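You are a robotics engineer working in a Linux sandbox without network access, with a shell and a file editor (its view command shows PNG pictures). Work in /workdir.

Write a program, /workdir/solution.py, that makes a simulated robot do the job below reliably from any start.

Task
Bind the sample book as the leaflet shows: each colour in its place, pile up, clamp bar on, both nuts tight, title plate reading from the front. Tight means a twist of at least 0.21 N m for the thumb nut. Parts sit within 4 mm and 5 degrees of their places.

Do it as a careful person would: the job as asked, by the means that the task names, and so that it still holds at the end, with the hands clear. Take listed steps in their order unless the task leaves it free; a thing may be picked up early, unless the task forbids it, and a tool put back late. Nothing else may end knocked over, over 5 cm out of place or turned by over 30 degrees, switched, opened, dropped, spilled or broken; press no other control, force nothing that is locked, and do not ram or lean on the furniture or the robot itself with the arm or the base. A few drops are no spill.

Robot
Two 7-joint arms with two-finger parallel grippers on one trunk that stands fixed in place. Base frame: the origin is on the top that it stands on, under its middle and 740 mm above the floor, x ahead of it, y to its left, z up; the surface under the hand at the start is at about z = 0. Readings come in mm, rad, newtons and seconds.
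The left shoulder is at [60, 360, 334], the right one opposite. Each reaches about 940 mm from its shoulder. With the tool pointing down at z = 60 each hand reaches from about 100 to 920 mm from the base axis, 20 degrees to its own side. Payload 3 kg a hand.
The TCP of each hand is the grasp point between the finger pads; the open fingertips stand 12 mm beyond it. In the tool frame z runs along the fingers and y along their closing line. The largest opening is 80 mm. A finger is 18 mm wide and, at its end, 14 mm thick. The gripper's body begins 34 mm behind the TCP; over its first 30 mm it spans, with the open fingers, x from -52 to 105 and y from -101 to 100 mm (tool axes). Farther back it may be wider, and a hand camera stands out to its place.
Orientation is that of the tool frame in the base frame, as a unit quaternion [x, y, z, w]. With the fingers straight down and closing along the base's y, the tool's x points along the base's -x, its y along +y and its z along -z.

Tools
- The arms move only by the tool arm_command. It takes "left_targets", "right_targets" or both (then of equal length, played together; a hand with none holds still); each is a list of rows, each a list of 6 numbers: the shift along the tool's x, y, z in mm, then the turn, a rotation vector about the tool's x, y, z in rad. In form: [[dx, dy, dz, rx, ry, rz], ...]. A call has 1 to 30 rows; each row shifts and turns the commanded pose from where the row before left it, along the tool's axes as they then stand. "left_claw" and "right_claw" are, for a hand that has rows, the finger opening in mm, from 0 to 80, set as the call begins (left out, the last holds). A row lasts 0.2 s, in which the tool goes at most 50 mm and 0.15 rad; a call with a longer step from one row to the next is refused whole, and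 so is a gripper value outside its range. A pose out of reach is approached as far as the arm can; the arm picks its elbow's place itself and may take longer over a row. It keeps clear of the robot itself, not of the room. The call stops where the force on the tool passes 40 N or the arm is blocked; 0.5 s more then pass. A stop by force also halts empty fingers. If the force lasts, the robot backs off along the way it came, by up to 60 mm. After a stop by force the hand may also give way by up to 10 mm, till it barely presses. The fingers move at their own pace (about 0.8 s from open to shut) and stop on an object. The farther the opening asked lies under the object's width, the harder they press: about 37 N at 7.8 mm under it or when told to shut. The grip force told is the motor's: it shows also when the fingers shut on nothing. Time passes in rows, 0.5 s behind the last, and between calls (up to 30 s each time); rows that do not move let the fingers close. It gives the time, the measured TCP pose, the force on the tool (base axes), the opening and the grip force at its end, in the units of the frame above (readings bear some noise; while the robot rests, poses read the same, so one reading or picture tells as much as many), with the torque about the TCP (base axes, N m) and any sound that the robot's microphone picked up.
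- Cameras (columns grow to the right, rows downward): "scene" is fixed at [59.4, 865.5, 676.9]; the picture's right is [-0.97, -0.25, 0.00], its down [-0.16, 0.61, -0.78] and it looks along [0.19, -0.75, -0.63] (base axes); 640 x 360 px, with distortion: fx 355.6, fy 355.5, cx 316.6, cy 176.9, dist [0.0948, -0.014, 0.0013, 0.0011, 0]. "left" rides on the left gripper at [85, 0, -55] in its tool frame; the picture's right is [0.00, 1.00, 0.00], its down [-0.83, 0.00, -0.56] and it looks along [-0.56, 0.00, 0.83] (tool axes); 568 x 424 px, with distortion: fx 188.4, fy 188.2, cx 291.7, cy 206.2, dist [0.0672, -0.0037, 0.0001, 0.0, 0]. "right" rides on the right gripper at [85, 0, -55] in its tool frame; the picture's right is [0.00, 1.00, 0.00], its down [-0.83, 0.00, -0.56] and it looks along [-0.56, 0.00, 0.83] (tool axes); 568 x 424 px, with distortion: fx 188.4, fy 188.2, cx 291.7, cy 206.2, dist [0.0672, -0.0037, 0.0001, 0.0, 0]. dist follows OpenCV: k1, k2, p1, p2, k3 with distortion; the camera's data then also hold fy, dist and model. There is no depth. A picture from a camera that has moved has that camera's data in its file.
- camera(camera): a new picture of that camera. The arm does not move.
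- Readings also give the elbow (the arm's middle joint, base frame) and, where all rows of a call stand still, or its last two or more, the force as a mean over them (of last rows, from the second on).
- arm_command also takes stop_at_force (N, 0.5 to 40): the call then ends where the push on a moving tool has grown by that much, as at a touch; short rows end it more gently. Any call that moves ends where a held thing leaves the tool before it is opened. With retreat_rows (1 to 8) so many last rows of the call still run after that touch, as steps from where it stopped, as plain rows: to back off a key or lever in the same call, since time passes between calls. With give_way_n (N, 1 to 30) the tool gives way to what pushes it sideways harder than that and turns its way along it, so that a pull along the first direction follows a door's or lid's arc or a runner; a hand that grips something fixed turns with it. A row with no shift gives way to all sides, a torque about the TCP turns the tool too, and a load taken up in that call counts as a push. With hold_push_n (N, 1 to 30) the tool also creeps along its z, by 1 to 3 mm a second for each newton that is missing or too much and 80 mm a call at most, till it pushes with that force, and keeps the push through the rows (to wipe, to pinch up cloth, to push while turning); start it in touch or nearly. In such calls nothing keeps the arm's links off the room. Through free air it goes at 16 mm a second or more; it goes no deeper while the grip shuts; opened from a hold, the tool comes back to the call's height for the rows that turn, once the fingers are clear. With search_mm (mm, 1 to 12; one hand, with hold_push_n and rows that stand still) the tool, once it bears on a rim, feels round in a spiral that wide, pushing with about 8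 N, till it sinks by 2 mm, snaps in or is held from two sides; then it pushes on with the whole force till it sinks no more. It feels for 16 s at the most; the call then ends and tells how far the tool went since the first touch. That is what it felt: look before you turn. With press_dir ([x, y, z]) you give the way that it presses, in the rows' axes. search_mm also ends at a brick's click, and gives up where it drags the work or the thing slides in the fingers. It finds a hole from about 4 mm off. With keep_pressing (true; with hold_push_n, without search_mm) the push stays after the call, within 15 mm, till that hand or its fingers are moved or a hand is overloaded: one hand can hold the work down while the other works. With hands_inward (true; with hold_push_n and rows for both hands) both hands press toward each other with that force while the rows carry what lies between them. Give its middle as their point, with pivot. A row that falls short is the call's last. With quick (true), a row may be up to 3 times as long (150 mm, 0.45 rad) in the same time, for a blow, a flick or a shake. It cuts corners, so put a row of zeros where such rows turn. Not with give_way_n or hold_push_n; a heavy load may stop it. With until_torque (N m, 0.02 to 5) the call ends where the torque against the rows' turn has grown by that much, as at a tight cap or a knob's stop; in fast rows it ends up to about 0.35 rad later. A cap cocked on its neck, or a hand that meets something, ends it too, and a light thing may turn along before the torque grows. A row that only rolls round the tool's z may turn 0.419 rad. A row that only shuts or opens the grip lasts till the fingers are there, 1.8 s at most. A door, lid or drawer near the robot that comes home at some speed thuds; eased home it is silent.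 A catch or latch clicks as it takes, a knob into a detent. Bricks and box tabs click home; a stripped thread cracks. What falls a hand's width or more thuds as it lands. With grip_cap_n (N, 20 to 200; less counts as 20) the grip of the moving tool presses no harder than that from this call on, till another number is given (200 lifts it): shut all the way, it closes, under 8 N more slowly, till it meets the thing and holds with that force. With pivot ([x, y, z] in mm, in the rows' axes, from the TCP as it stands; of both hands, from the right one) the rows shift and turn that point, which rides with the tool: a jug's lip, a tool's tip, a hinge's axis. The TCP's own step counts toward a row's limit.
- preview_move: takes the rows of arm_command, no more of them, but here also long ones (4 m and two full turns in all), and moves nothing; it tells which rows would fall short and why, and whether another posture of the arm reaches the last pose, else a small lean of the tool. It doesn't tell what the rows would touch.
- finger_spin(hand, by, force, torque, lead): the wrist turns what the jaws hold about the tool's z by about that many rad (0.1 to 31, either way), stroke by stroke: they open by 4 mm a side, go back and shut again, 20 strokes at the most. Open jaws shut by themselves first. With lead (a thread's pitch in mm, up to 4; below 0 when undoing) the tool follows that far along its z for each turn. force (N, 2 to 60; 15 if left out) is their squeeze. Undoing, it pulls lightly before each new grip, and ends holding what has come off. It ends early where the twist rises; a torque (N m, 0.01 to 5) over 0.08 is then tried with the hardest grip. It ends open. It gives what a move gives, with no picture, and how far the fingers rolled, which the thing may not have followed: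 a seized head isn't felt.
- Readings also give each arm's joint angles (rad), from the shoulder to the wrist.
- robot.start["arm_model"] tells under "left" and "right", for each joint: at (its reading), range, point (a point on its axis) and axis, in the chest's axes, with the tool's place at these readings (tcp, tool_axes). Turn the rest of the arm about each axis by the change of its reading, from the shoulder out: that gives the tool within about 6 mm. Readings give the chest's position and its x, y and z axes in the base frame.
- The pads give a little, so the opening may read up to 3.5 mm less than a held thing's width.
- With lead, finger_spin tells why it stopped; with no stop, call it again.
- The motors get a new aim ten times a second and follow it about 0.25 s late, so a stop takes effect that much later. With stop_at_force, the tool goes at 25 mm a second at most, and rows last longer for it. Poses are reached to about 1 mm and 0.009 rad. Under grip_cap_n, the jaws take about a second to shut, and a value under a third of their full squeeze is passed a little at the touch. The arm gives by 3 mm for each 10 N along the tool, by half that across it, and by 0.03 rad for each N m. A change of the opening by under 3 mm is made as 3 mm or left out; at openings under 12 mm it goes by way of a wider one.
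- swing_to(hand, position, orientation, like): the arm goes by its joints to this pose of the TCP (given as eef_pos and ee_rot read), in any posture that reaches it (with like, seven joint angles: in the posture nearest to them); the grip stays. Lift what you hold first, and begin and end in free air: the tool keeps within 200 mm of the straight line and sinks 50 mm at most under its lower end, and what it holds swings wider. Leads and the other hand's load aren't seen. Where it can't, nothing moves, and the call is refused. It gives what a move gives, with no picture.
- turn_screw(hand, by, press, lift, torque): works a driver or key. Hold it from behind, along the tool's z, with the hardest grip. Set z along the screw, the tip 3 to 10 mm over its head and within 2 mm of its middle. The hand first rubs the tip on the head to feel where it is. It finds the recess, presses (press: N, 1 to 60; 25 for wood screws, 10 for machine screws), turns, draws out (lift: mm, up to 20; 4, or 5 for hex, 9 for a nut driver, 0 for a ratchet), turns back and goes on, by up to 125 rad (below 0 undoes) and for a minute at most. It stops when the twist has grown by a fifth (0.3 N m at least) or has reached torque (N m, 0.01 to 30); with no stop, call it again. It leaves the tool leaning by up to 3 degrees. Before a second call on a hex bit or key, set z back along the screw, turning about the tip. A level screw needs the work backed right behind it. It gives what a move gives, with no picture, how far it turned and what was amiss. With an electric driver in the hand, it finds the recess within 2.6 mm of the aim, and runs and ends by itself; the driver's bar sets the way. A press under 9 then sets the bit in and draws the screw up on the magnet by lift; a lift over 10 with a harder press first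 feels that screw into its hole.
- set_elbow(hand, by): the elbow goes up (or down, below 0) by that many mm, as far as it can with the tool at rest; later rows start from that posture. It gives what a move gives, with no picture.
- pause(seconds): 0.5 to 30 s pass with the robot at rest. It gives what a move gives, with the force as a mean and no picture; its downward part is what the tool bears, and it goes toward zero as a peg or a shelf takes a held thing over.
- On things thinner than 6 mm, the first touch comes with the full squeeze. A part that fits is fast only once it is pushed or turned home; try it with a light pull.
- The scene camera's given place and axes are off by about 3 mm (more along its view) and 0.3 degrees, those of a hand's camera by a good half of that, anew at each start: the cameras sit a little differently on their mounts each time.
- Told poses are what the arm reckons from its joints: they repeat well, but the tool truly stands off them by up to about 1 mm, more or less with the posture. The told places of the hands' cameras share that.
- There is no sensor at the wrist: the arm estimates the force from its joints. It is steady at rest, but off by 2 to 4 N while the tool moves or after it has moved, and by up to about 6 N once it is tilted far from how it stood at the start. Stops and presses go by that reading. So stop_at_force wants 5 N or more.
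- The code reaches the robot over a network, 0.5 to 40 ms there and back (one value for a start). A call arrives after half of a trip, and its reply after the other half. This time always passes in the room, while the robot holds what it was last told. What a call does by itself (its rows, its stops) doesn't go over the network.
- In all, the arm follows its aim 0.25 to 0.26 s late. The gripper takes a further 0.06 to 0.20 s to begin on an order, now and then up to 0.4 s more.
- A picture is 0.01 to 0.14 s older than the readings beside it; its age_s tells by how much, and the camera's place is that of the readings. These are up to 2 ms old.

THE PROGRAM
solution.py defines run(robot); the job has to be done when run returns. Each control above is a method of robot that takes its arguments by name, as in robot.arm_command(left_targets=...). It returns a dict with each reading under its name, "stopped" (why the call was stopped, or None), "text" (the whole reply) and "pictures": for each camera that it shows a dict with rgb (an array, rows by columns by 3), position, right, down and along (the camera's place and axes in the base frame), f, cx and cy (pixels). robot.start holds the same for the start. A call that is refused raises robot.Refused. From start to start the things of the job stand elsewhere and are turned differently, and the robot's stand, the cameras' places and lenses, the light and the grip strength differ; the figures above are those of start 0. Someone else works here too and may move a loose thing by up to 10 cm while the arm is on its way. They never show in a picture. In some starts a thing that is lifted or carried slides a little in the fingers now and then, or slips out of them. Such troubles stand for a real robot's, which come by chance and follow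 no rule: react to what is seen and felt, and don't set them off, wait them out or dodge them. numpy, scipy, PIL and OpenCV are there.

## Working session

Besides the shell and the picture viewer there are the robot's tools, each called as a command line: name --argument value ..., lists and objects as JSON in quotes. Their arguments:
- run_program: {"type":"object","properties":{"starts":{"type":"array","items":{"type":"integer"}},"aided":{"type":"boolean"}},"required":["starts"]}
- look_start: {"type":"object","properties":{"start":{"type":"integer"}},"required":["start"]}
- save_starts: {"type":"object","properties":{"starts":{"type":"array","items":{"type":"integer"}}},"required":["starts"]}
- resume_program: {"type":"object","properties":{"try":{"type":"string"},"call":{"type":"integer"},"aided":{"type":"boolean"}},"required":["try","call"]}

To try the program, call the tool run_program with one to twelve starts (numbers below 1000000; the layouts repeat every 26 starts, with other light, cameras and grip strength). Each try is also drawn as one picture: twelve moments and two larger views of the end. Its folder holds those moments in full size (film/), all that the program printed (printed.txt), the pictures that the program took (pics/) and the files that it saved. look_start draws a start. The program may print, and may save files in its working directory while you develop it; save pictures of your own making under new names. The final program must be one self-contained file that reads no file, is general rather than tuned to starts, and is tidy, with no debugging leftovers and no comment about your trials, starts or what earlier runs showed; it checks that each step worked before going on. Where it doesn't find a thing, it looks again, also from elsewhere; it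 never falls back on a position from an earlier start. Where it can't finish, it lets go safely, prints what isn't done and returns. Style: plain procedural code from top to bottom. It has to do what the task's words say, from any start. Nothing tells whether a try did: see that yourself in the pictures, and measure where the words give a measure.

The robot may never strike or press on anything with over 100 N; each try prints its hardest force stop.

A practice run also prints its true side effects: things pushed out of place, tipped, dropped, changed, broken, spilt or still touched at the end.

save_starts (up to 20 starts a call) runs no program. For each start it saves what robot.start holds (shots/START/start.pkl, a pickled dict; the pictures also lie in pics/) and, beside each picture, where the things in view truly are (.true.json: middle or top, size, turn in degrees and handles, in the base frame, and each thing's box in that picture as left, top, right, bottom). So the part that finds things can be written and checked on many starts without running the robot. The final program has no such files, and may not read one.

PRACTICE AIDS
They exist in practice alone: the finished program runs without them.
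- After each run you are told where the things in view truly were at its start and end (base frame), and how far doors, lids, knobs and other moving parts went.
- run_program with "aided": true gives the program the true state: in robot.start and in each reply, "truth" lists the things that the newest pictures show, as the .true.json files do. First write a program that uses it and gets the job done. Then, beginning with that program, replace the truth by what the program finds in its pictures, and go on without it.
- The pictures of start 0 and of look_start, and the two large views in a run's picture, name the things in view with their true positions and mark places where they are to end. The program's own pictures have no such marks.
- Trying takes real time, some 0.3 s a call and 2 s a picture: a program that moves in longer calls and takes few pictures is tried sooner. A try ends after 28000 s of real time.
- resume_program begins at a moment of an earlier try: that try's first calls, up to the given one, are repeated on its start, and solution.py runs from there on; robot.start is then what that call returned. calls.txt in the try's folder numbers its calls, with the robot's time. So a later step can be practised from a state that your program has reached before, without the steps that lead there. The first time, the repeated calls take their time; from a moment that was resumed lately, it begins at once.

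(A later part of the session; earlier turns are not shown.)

```bash
cd /workdir; sed -n 420,820p dev/p2.py
```

```text
            options.append((abs(lean) / 8 + 3 * abs(share) + strain(hand, pose @ grip), hand, grip))
    for spare, room in ((20, 5), (12, 3), (7, 1.2)):
        for cost, hand, grip in sorted(options, key=lambda option: option[0]):
            if (cost < 2 or spare < 20) and all(
                    clearance(job, hand, pose @ grip @ frame(z=-back), width + spare, balls) > room for back in (0, 25, BACK_OFF)):
                yield hand, grip, width + spare, None


def shoved(part, pose, contact, way, distance):
    """The poses, 5 mm apart, through which a part slides when a fingertip pushes its contact point along the way."""
    drag = (0.4 * np.hypot(*part["size"][:2])) ** 2
    arm, way, poses = np.array([-contact[1], contact[0]]), pose[:2, :2] @ way[:2], []
    for _ in range(distance // 5):
        slide = np.linalg.solve(np.eye(2) + np.outer(arm, arm) / drag, 5 * way @ pose[:2, :2])
        pose = pose @ frame(*slide, 0, np.degrees(arm @ slide / drag))
        poses.append(pose)
    return poses


def fingertip_poses(job, name, pose, contact, inward):
    """How shut fingers can stand beside a point of a part's side: (hand, tool in the part's frame), the best first."""
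    options, balls = [], obstacles(job)
    for hand, turn, lean in itertools.product(SIDE, range(0, 360, 30), (0, 15, 30, 40, -12, -22)):
        ahead, aside = np.abs(inward @ frame(yaw=turn)[:3, :2])
        tip = contact - inward * (ahead * (9 + abs(lean) / 5) + 14.5 * aside + 6) + [0, 0, 3 + abs(lean) / 7]
        touch = tool_pose(tip, turn, lean) @ frame(z=-12)
        if all(in_reach(hand, tool) and clearance(job, hand, tool, 0, balls) > 3
               for tool in (pose @ touch @ frame(z=-back) for back in (0, 25, BACK_OFF))):
            options.append((abs(lean) / 15 + (turn % 90 > 0) + strain(hand, pose @ touch), hand, touch))
    return [option[1:] for option in sorted(options, key=lambda option: option[0])]


def shoves(job, name, pose):
    """Ways to push a part out of a tight spot, the most helpful first: (hand, tool in the part's frame, 0, stroke)."""
    part, balls = PARTS[name], obstacles(job, name)
    slim = np.column_stack([balls[:, :3], balls[:, 3].clip(0, 85)])
    tall = slim[slim[:, 2] > 30]
    half, box = np.array(part["size"]) / 2, [(*part_box(part)[:4], 3, 40)]
    room, options = min(distance_to_boxes(pose, box, slim) - 1, 3), []
    for axis, sign, share in itertools.product((0, 1), (1, -1), (0, 1, -1)):
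        inward = np.eye(3)[axis] * sign
        contact = np.eye(3)[1 - axis] * share * (half[1 - axis] - 12) - inward * half[axis]
        stances = [] if share and half[1 - axis] < 20 else fingertip_poses(job, name, pose, contact, inward)
        for slant, distance in itertools.product((0, 28, -28), (25, 50, 80)):
            stroke = moved(frame(yaw=slant), inward) * (distance + 6)
            path = shoved(part, pose, contact, stroke / (distance + 6), distance)
            able = [(hand, touch, 0, stroke) for hand, touch in stances if all(
                in_reach(hand, tool) and clearance(job, hand, tool, 0, balls) > 3 for tool in
                (pose @ frame(*stroke * far) @ touch @ frame(z=-back) for far in (1, 0.5) for back in (0, BACK_OFF)))]
            if (able and all(distance_to_boxes(each, box, slim) > room for each in path)
                    and (np.abs(path[-1][:2, 3] - job["table"]) < (340, 540)).all()):
                freedom = sum(gap - part["size"][1] > 8 for _, _, gap, _ in itertools.islice(grips(job, name, path[-1]), 20))
                space = (np.linalg.norm(tall[:, :2] - path[-1][:2, 3], axis=1) - tall[:, 3]).min()
                options.append((distance / 20 + abs(slant) / 14 - freedom - min(space, 150) / 6, able[:3]))
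    for _, able in sorted(options, key=lambda option: option[0]):
        yield from able


def free_spot(job, name, hand, grip):
    """A pose on the bare table where this hand can lay the part down and then take it well; None if there is none."""
    part, balls = PARTS[name], obstacles(job, name)
    here = tool_now(job, hand) @ inverse(grip)
    spots = [moved(frame(*SHOULDER[hand][:2], 0, bearing), [radius, 0, 0])
             for radius in range(330, 600, 35) for bearing in range(-75, 76, 6)]
    level = grip_pose(part, 0, yaw_of(grip), 0)
    for x, y, _ in sorted(spots, key=lambda point: np.linalg.norm(point[:2] - here[:2, 3])):
        for turn in (0, 45, -45, 90, -90, 180) if abs(y - job["table"][1]) < 500 else ():
            pose = frame(x, y, 0, yaw_of(here) + turn)
            if distance_to_boxes(pose, [(*part_box(part)[:5], 90)], balls) > 28 and all(
                    in_reach(hand, tool, -10) and clearance(job, hand, tool, 80, balls) > 6
                    for each in (grip, level) for tool in (pose @ each, pose @ each @ frame(z=-BACK_OFF))):
                return pose
    return None


# ---------------------------------------------------------------- taking and laying down

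def holds(job, hand, name):
    return abs(gap_now(job, hand) - PARTS[name]["size"][1] + 0.5) < 3.5


def reach_for(job, name, hemmed_in):
    """Bring a hand to where a grip of the part begins. Grips that can go straight to the seat come first,
    then any grip, then a shove. Returns that plan, or None."""
    pose = job["loose"][name]
    direct = (plan for plan in grips(job, name, pose) if seat_for(job, name, *plan[:2]) is not None)
    choices = [direct, grips(job, name, pose), shoves(job, name, pose)]
    for plans in choices[::-1] if hemmed_in else choices:
        for hand, grip, gap, stroke in itertools.islice(plans, 25):
            park(job, other(hand))
            onward = [pose @ grip] + ([] if stroke is None else [pose @ frame(*stroke) @ grip])
            if travel(job, hand, pose @ grip @ frame(z=-BACK_OFF), then=onward):
                return hand, grip, gap, stroke
    return None


def turned_like(name, pose, planned):
    """The pose of a nut or the bar, which are the same when turned, nearest to the planned one."""
    turn = wrap(yaw_of(planned) - yaw_of(pose))
    return pose @ frame(yaw={"nut": turn, "bar": 180 * round(turn / 180)}.get(PARTS[name]["kind"], 0))


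def take(job, name):
    """Pick a loose part up. Returns the hand and its grip, or None if that failed."""
    part, misses_in_a_row = PARTS[name], 0
    while job["reading"]["clock"] < job["deadline"]:
        planned = job["loose"][name]
        plan = reach_for(job, name, misses_in_a_row >= 2)
        if plan is None:
            look_for(job, name)
            return None
        hand, grip, gap, stroke = plan
        if not see(job, hand, name, planned[:2, 3]):
            if not look_for(job, name):
                return None
            if np.linalg.norm((job["loose"][name] - planned)[:3, 3]) > 5 or not travel(job, hand, planned @ grip @ frame(z=-BACK_OFF)):
                continue
        job["loose"][name] = pose = turned_like(name, job["loose"][name], planned)
        change = inverse(planned) @ pose
        if (np.linalg.norm(change[:3, 3]) > 8 or abs(yaw_of(change)) > 6 or tilt_of(change) > 8
                or clearance(job, hand, pose @ grip, gap, obstacles(job, name)) < 0.5):
            continue
        set_fingers(job, hand, gap)
        arrived = (move(job, hand, [pose @ grip @ frame(z=-BACK_OFF), pose @ grip @ frame(z=-28)], 20, stop_at_force=12)
                   and settle(job, hand, pose @ grip @ frame(z=-22))
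                   and move(job, hand, [pose @ grip], 4, stop_at_force=7))
        if arrived and stroke is None:
            set_fingers(job, hand, 0)
            if holds(job, hand, name):
                return lift(job, hand, name, pose)
        elif arrived:
            move(job, hand, [pose @ frame(*stroke) @ grip], 5, stop_at_force=12)
            shift(job, hand, -5 * pose[:3, :3] @ stroke / np.linalg.norm(stroke), 5)
        let_go(job, hand, gap)
        misses_in_a_row = misses_in_a_row + 1 if stroke is None else 0
        if not see(job, hand, name, pose[:2, 3]) and not look_for(job, name):
            return None
    return None


def lift(job, hand, name, pose):
    """Lift a gripped part from its pose, straight up if it lies on other things.
    Returns the hand and its grip, or None if the part fell."""
    tool = tool_now(job, hand)
    move(job, hand, [frame(z=4) @ tool, frame(z=85) @ tool if pose[2, 3] > 5 else tool @ frame(z=-BACK_OFF)], 15)
    if holds(job, hand, name):
        return hand, inverse(pose) @ tool
    look_below(job, hand, name)
    return None


def look_below(job, hand, name):
    """Open a hand that has lost its part, and look for that below it."""
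    job["loose"][name] = frame(*tool_now(job, hand)[:2, 3])
    let_go(job, hand, 80)
    look_for(job, name)


def let_go(job, hand, gap):
    """Open the fingers to the gap, draw back along them, and open wide."""
    set_fingers(job, hand, gap)
    move(job, hand, [tool_now(job, hand) @ frame(z=-BACK_OFF)], 15)
    set_fingers(job, hand, 80)


def lay_down(job, hand, name, grip):
    """Lay a held part on the bare table, or back where it came from."""
    for pose in (free_spot(job, name, hand, grip), job["loose"].get(name)):
        if pose is not None and travel(job, hand, pose @ grip @ frame(z=-BACK_OFF), (PARTS[name], inverse(grip)), [pose @ grip], name):
            job["loose"][name] = pose
            move(job, hand, [frame(z=20) @ pose @ grip], 15)
            move(job, hand, [frame(z=-2) @ pose @ grip], 3, stop_at_force=6)
            break
    let_go(job, hand, PARTS[name]["size"][1] + 14)


# ---------------------------------------------------------------- setting parts in their places

def fit_board(job, hand, view):
    """Bring the board's pose up to date from a view over it."""
    for name, pose in job["placed"].items():
        view = hide(view, moved(pose, box_corners(part_box(PARTS[name]))), 2)
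    level = frame(*job["board"][:2, 3], 0, yaw_of(job["board"]))
    board, agreed = fit(view, BOARD, level, (5, 5, 1.5, 0.12, 0.12, 3))
    if agreed < 0.6:
        board, agreed = fit(view, BOARD, find_board(job, hand, view)[1], (5, 5, 1.5, 0.12, 0.12, 3))
    if agreed < 0.5:
        return False
    job["board"] = board
    job["placed"] = {name: place_of(job, name) for name in job["placed"]}
    return True


def fit_held(view, name, grip):
    """The pose of a held part, which may have slid or tipped in the fingers; None if it cannot be made out."""
    part, best = PARTS[name], (None, 0.5)
    spread = (1.5, 1.5, 3, 1, 1, 1) if part["kind"] == "nut" else (4, 1.5, 3, 0.5, 4, 1.5)
    slips = lattice((0, 4, -4), (0, 4, 8), (0, 6, -6, 13, -13, 22, -22))
    for slide, sag, tip in slips[np.argsort(np.abs(slips) @ [1.5, 1, 1])]:
        guess = frame(z=-sag) @ view["tool"] @ nudge([slide, 0, 0, 0, tip, 0]) @ inverse(grip)
        pose, agreed = fit_closely(view, part, guess, spread)
        slid = np.linalg.norm(moved(pose, grip[:3, 3]) - view["tool"][:3, 3])
        best = max(best, (pose, agreed - 0.015 * slid), key=lambda entry: entry[1])
        if best[1] > 0.8:
            break
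    return best[0]


def line_up(job, hand, name, grip):
    """Carry a part over the board and measure both in one picture. Returns the true grip and the seat, or None."""
    part = PARTS[name]
    seat = seat_for(job, name, hand, grip)
    if seat is None or not travel(job, hand, viewing_pose(job, seat @ grip, seat), (part, inverse(grip)), without=name):
        return None
    view = look(job, hand)
    pose = fit_held(view, name, grip) if holds(job, hand, name) else None
    if pose is None or not fit_board(job, hand, hide(view, moved(pose, box_corners(part_box(part))), 4)):
        return None
    if part["kind"] == "nut":
        pose = view["tool"] @ frame(*moved(inverse(view["tool"]), pose[:3, 3])) @ nudge([0, 0, 0, 0, 180, 0])
    grip = inverse(pose) @ view["tool"]
    seat = seat_for(job, name, hand, grip)
    return None if seat is None else (grip, seat)


def sink(job, hand, goal, depth, pace, force):
    """Go down to so many mm above a pose, or till something is in the way. Returns the height left."""
    move(job, hand, [frame(z=depth) @ goal], pace, stop_at_force=force)
    return (tool_now(job, hand) - goal)[2, 3]


TRIES = np.vstack([np.zeros((1, 3)), ring(1.4, 6)[[0, 3, 1, 4, 2, 5]], ring(2.7, 12)[[0, 6, 1, 7, 11, 5, 2, 8, 10, 4, 3, 9]]])


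def feel_in(job, hand, name, goal, top, through):
    """Dip a held part toward the goal at one spot after another, from above the height top,
    till it gets below the height through. Returns the goal as it was found, or None."""
    for x, y, _ in TRIES:
        aim = frame(x, y) @ goal
        if not settle(job, hand, frame(z=top + 5) @ aim) or not holds(job, hand, name):
            return None
        height = sink(job, hand, aim, through - 4, 2, 6)
        if height < through:
            return aim
        shift(job, hand, (0, 0, top + 5 - height), 5)
    return None


def thread_on(job, hand, name, grip, seat):
    """Lower a swatch or the bar over its posts. False if its holes did not find them."""
    tips = [job["board"][2, 3] + tip - seat[2, 3] for tip in sorted({tip for _, tip in POSTS})]
    aim = feel_in(job, hand, name, seat @ grip, tips[1], tips[0] - 4)
    if aim is None:
        return False
    if any(sink(job, hand, aim, -2, 4, force) < 3 for force in (7, 12, 16)):
        return True
    move(job, hand, [frame(z=tips[1] + 5) @ aim], 5)
    return False


def set_on_post(job, hand, name, grip, seat):
    """Set a nut over the tip of its post, down to where the thread begins."""
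    tip = job["board"][2, 3] + POST_TOP - seat[2, 3]
    return feel_in(job, hand, name, seat @ grip, tip, tip - 4) is not None


def set_in_pocket(job, hand, name, grip, seat):
    """Feel how high the plate stands on the pocket's rim, then find where it sinks in."""
    beside = frame(4) @ seat @ grip
    if not (move(job, hand, [frame(z=25) @ beside], 20) and settle(job, hand, frame(z=12) @ beside)):
        return False
    rim = sink(job, hand, beside, -1, 2, 6)
    shift(job, hand, (0, 0, 5), 5)
    if feel_in(job, hand, name, seat @ grip, rim, rim - 3) is not None:
        return True
    shift(job, hand, (0, 0, 70))
    return False


def put_in(job, hand, name, grip):
    """Set a held part in its place. Returns its pose there, still in the fingers; or None, with the hand empty."""
    part = PARTS[name]
    lower = {"nut": set_on_post, "plate": set_in_pocket}.get(part["kind"], thread_on)
    for _ in range(3):
        lined = line_up(job, hand, name, grip)
        if lined is None:
            break
        grip, seat = lined
        if move(job, hand, [frame(z=92 - seat[2, 3]) @ seat @ grip], 25) and lower(job, hand, name, grip, seat):
            return tool_now(job, hand) @ inverse(grip)
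        if not holds(job, hand, name):
            break
    if holds(job, hand, name):
        lay_down(job, hand, name, grip)
    else:
        look_below(job, hand, name)
    return None


def twist_now(job, hand):
    return job["reading"][hand + "_ft_torque"][2]


def tighten(job, hand, name, pose):
    """Run a nut down its thread, stroke by stroke, till it takes the twist. The hand bears down as it turns,
    so that the board stays put. False if the twist never came or the nut was not there."""
    radius, bearing = to_polar(hand, pose)[:2]
    start = from_polar(hand, (radius, bearing, place_of(job, name)[2, 3] + 20, 90, 0))
    press, ease, idle, turned = [[0, 0, 2, 0, 0, 0]] * 2, [[0, 0, -4, 0, 0, 0]], job["idle"][hand], 0
    while turned < 10 * 360:
        set_fingers(job, hand, 40)
        command(job, hand, [[0, 0, 0, 0, 0, np.radians(to_polar(hand, tool_now(job, hand))[3] - 90) / 12]] * 12)
        settle(job, hand, start)
        set_fingers(job, hand, 0)
        if not holds(job, hand, name):
            return False
        idle.append(twist_now(job, hand))
        if not command(job, hand, press + [[0, 0, 0, 0, 0, 0.2]] * 13 + ease, until_torque=0.25):
            command(job, hand, press)
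            twists = []
            while len(twists) < 3 or len(twists) < 8 and 0.13 < np.mean(twists[-3:]) < 0.38:
                command(job, hand, [[0, 0, 0, 0, 0, 0.03]] * 3)
                twists.append(twist_now(job, hand) - np.median(idle))
            command(job, hand, ease)
            if np.mean(twists[-4:]) >= TIGHT:
                return True
        turned += max(90 - to_polar(hand, tool_now(job, hand))[3], 60)
    return False


def tighten_again(job, hand, name):
    """Try a nut once more after the other one has been drawn down."""
    radius, bearing = to_polar(hand, place_of(job, name))[:2]
    if not travel(job, hand, from_polar(hand, (radius, bearing, place_of(job, name)[2, 3] + 60, 90, 0))):
        return False
    set_fingers(job, hand, 44)
    tight = shift(job, hand, (0, 0, -38), 5, stop_at_force=7) and tighten(job, hand, name, place_of(job, name))
    let_go(job, hand, 40)
    return tight


def in_place(job, name, pose):
    off = inverse(place_of(job, name)) @ turned_like(name, pose, place_of(job, name))
    return np.linalg.norm(off[:3, 3]) < (3 if PARTS[name]["kind"] == "plate" else 4.5) and tilt_of(off) < 3.5 and abs(yaw_of(off)) < 4


def sits(job, hand, name):
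    """Look from above the board, if need be from several sides, whether a part lies in its place."""
    for yaw in (0, -70 * SIDE[hand], 40 * SIDE[hand]):
        if travel(job, hand, tool_pose((*job["board"][:2, 3], 165), yaw)):
            view = look(job, hand)
            if fit_board(job, hand, view):
                pose, agreed = fit_closely(view, PARTS[name], place_of(job, name), (3, 3, 1, 1, 1, 2))
                if agreed > 0.55 and in_place(job, name, pose):
                    return True
    return False


def fit_part(job, name):
    """Take one part, set it in its place and see that it is there. Returns the hand that did it, or None."""
    part, hand = PARTS[name], "left"
    job["deadline"] = job["reading"]["clock"] + PATIENCE
    while job["reading"]["clock"] < job["deadline"] and (name in job["loose"] or look_for(job, name)):
        if not in_place(job, name, job["loose"][name]):
            taken = take(job, name)
            pose = None if taken is None else put_in(job, taken[0], name, taken[1])
            if pose is None:
                continue
            hand = taken[0]
            job["loose"][name] = place_of(job, name)
            tight = part["kind"] == "nut" and tighten(job, hand, name, pose)
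            let_go(job, hand, part["size"][1] + 9)
            if not sits(job, hand, name) and not tight:
                if look_for(job, name):
                    continue
                job["faults"].append(name + " went in by touch, but is not seen in its place")
        job["loose"].pop(name, None)
        job["placed"][name] = place_of(job, name)
        return hand
    return None


def run(robot):
    job = dict(robot=robot, reading=robot.start, mount={hand: np.eye(4) for hand in SIDE}, tint={}, idle={hand: [] for hand in SIDE},
               board=None, leaflet=None, table=None, loose={}, placed={}, faults=[], deadline=0)
    if not get_bearings(job):
        print("Not done: the board or the leaflet was not found, so nothing is bound.")
        return
    for name in PARTS:
        hand = fit_part(job, name)
        if hand is None:
            break
        if name == "second nut":
            job["faults"] += [nut + " did not come tight" for nut in ("first nut", name) if not tighten_again(job, hand, nut)]
    for hand in SIDE:
        park(job, hand)
    faults = job["faults"] + [name + " is not in" for name in wanted(job)]
    print("Not done: " + "; ".join(faults) + "." if faults else "The sample book is bound.")
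```

```bash
cd /workdir; cat dev/dbg.py dev/build.py dev/lg.sh; nproc; free -g
```

```text
# ================================================================ dev hooks
import pickle as _pk, time as _tm, traceback as _tb
_LOG = open('log.txt', 'w'); _D = {'all': [], 'n': 0, 'depth': 0, 'job': None, 'truth': {}}
def _f(x):
    if isinstance(x, np.ndarray) and x.shape == (4, 4):
        t = tilt_of(x); return '[%.1f %.1f %.1f y%.1f t%.1f]' % (*x[:3, 3], yaw_of(x), t if t < 90 else np.degrees(np.arctan2(x[2, 0], -x[2, 2])))
    if isinstance(x, np.ndarray): return str(np.round(x, 1)) if x.size < 8 else '<a>'
    if isinstance(x, dict): return ''
    if isinstance(x, (list, tuple, set)): return '(' + ','.join(_f(y) for y in x) + ')' if len(x) < 5 else '<%d>' % len(x)
    if isinstance(x, (float, np.floating)): return '%.2f' % x
    return str(x)
def _log(*a): print(' ' * _D['depth'] + ' '.join(_f(x) for x in a), file=_LOG, flush=True)
def _wrap(name, pre=False):
    f = globals()[name]
    def g(*a, **k):
        if pre: _log('>' + name, *a[1:], '#%d' % _D['n']); _D['depth'] += 1
        try: r = f(*a, **k)
        finally:
            if pre: _D['depth'] -= 1
        _log(name, *(a[1:] if not pre else ()), '->', r)
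        return r
    globals()[name] = g
for _n in ['fit_part', 'take', 'put_in', 'lay_down', 'look_for', 'get_bearings', 'set_on_post', 'set_in_pocket', 'thread_on', 'tighten', 'tighten_again']:
    if _n in globals(): _wrap(_n, True)
for _n in ['twist_now', 'reach_for', 'line_up', 'sink', 'sits', 'free_spot']:
    if _n in globals(): _wrap(_n)
_travel = travel
def travel(job, hand, goal, *a, **k):
    r = _travel(job, hand, goal, *a, **k)
    if not r: _log('travel FAILED', hand, goal)
    return r
def _tr(name):
    t = _D['truth'].get(name if 'nut' not in name else 'x')
    if 'nut' in name: return [(t['centre'], t['yaw'], t['tilt']) for t in _D['all'] if 'nut' in t['name']]
    return ('truth', t['centre'], t['yaw'], t['tilt']) if t else ()
_fit = fit_closely
def fit_closely(view, part, guess, spread):
    r = _fit(view, part, guess, spread)
    if r[1] > 0.5 or spread[0] == 3:
        n = [n for n in PARTS if PARTS[n] is part][0]
        _log('fit', n, r, 'off', inverse(guess) @ r[0], *_tr(n))
    return r
_fb = fit_board
def fit_board(job, hand, view):
    r = _fb(job, hand, view); _log('board', r, job['board'], *_tr('sample board')); return r
_see = see
def see(job, hand, name, centre):
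    r = _see(job, hand, name, centre); _log('see', name, r, job['loose'].get(name) if r else '', *_tr(name)); return r
_rng = np.random.default_rng(); _dropped = set()
_lu = line_up
def line_up(job, hand, name, grip):
    if _DROP and name not in _dropped and list(PARTS).index(name) > _D.get('hard', -1) and holds(job, hand, name):
        _dropped.add(name); seat = seat_for(job, name, hand, grip)
        if seat is not None and _rng.random() < _DROP:
            goal = viewing_pose(job, seat @ grip, seat)
            if _travel(job, hand, goal, (PARTS[name], inverse(grip)), without=name):
                a = _rng.uniform(0, 6.283); u = np.array([np.cos(a), np.sin(a), 0])
                p = moved(job['board'], [_rng.uniform(-130, 95), _rng.uniform(-115, 115), 0]) - (goal @ inverse(grip))[:3, 3]; p[2] = 0
                if move(job, hand, [frame(*p - 25 * u) @ goal], 30):
                    move(job, hand, [frame(*p + 10 * u) @ goal], 18, **{hand + '_claw': 80.0})
                    set_fingers(job, hand, 80); _log('INJECTED DROP', name, tool_now(job, hand) @ inverse(grip)); return None
    return _lu(job, hand, name, grip)
class _Robot:
    def __init__(s, r): s.r = r; s.start = r.start; s.Refused = r.Refused
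    def __getattr__(s, n):
        f = getattr(s.r, n)
        def g(**k):
            _D['n'] += 1
            r = f(**k)
            if n == 'camera':
                job = _D['job']; h = k['camera']
                _D['truth'] = {t['name']: t for t in r.get('truth') or []}
                _D['all'] = r.get('truth') or []
                p = dict(r['pictures'][h]); p['rgb'] = cv2.imencode('.jpg', p['rgb'], [1, 96])[1] if _JPG else p['rgb']
                _pk.dump({'pic': p, 'r': {k: v for k, v in job['reading'].items() if k not in ('pictures', 'text')}, 'truth': [t for t in r.get('truth') or [] if any(w in t['name'] for w in ('swatch', 'nut', 'bar', 'plate', 'board', 'leaflet'))], 'hand': h,
                          'job': {k: v for k, v in job.items() if k not in ('robot', 'reading')}}, open('v%04d.pkl' % _D['n'], 'wb'))
                _log('pic', _D['n'], h, tool_now(job, h))
            elif n == 'arm_command' and 'stop_at_force' in k and r['stopped'] and k['stop_at_force'] in (7, 12) and r['left_eef_pos' if 'left_targets' in k else 'right_eef_pos'][2] < 24:
                _log('touch', r['left_eef_pos' if 'left_targets' in k else 'right_eef_pos'])
            elif n == 'preview_move':
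                if 'every row is in reach' not in r['text']: _log('preview:', r['text'][:170].replace('\n', ' '))
            elif r['stopped'] and 'force on the tool changed' not in r['stopped'] or n != 'arm_command':
                _log('!!', '#%d' % _D['n'], 't%.0f' % r['clock'], r['left_eef_pos' if 'left_targets' in k else 'right_eef_pos'], (r['stopped'] or '').split(';')[0][11:200], r['text'].split('\n')[-1][:300] if n != 'arm_command' else '')
            if n != 'camera' and n != 'preview_move':
                for l in r['text'].split('\n'):
                    if 'sound' in l or 'heard' in l or 'microphone' in l: _log('!!', l[:150])
            return r
        return g
_JPG = False
_gb = get_bearings
def get_bearings(job):
    _D['job'] = job
    if _RESUME:
        st = _pk.load(open(_RESUME, 'rb')); job.update(st['job']); _D['n'] = st['n']
        job['reading'] = job['robot'].arm_command(left_targets=[[0.] * 6]); return True
    r = _gb(job); _log({k: 0 for k in job}, 'loose', len(job['loose']), 'missing', [n for n in PARTS if n not in job['loose']], job['board'], job['leaflet'])
    if r and _DROP: _D['hard'] = max([i for i, n in enumerate(PARTS) if n in job['loose'] and next(grips(job, n, job['loose'][n]), None) is None], default=-1)
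    return r
_fp = fit_part
def fit_part(job, name):
    if name in job['placed']: return 'left'
    _pk.dump({'job': {k: v for k, v in job.items() if k not in ('robot', 'reading')}, 'n': _D['n']}, open('state_%s.pkl' % name.replace(' ', '_'), 'wb'))
    if name == _STOP: raise SystemExit
    return _fp(job, name)
_run = run
def run(robot):
    try: _run(_Robot(robot))
    except SystemExit: pass
    except Exception: _log(_tb.format_exc()); print(_tb.format_exc()[-400:])
    _log('cpu', _tm.process_time())
import sys
a=dict(x.split('=',1) for x in sys.argv[1:] if '=' in x)
s=open('/workdir/dev/p1.py').read()+open('/workdir/dev/p2.py').read()
if 'final' not in sys.argv:
    if 'extra' in a: s+=open('/workdir/dev/'+a['extra']).read()
    d=open('/workdir/dev/dbg.py').read()
    if 'resume' in a:
        import base64
        d=d.replace("_pk.load(open(_RESUME, 'rb'))","_pk.loads(__import__('base64').b64decode(%r))"%base64.b64encode(open(a['resume'],'rb').read()))
    s+='\n_RESUME=%r\n_STOP=%r\n_DROP=%r\n'%(a.get('resume'),a.get('stop'),float(a.get('drop',0)))+d
compile(s,'s','exec')
open('/workdir/solution.py','w').write(s)
#!/bin/bash
# compact log view
grep -v "pic \|^ *>take\|>put_in\|>thread\|>set_\|^fit_part\|fit sample" $1/log.txt | sed 's/ swatch//g; s/ from \[[^]]*\]//; s/\.00//g; s/twist_now [a-z]* ->/tw/; s/ *sink .*-> /sk /; s/; the commanded pose.*//' | cut -c1-${2:-150} | awk '/^ *(tw|sk) /{printf "%s ",$2;next}{print}'
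2
               total        used        free      shared  buff/cache   available
Mem:               3           0           3           0           0           3
Swap:              0           0           0
```

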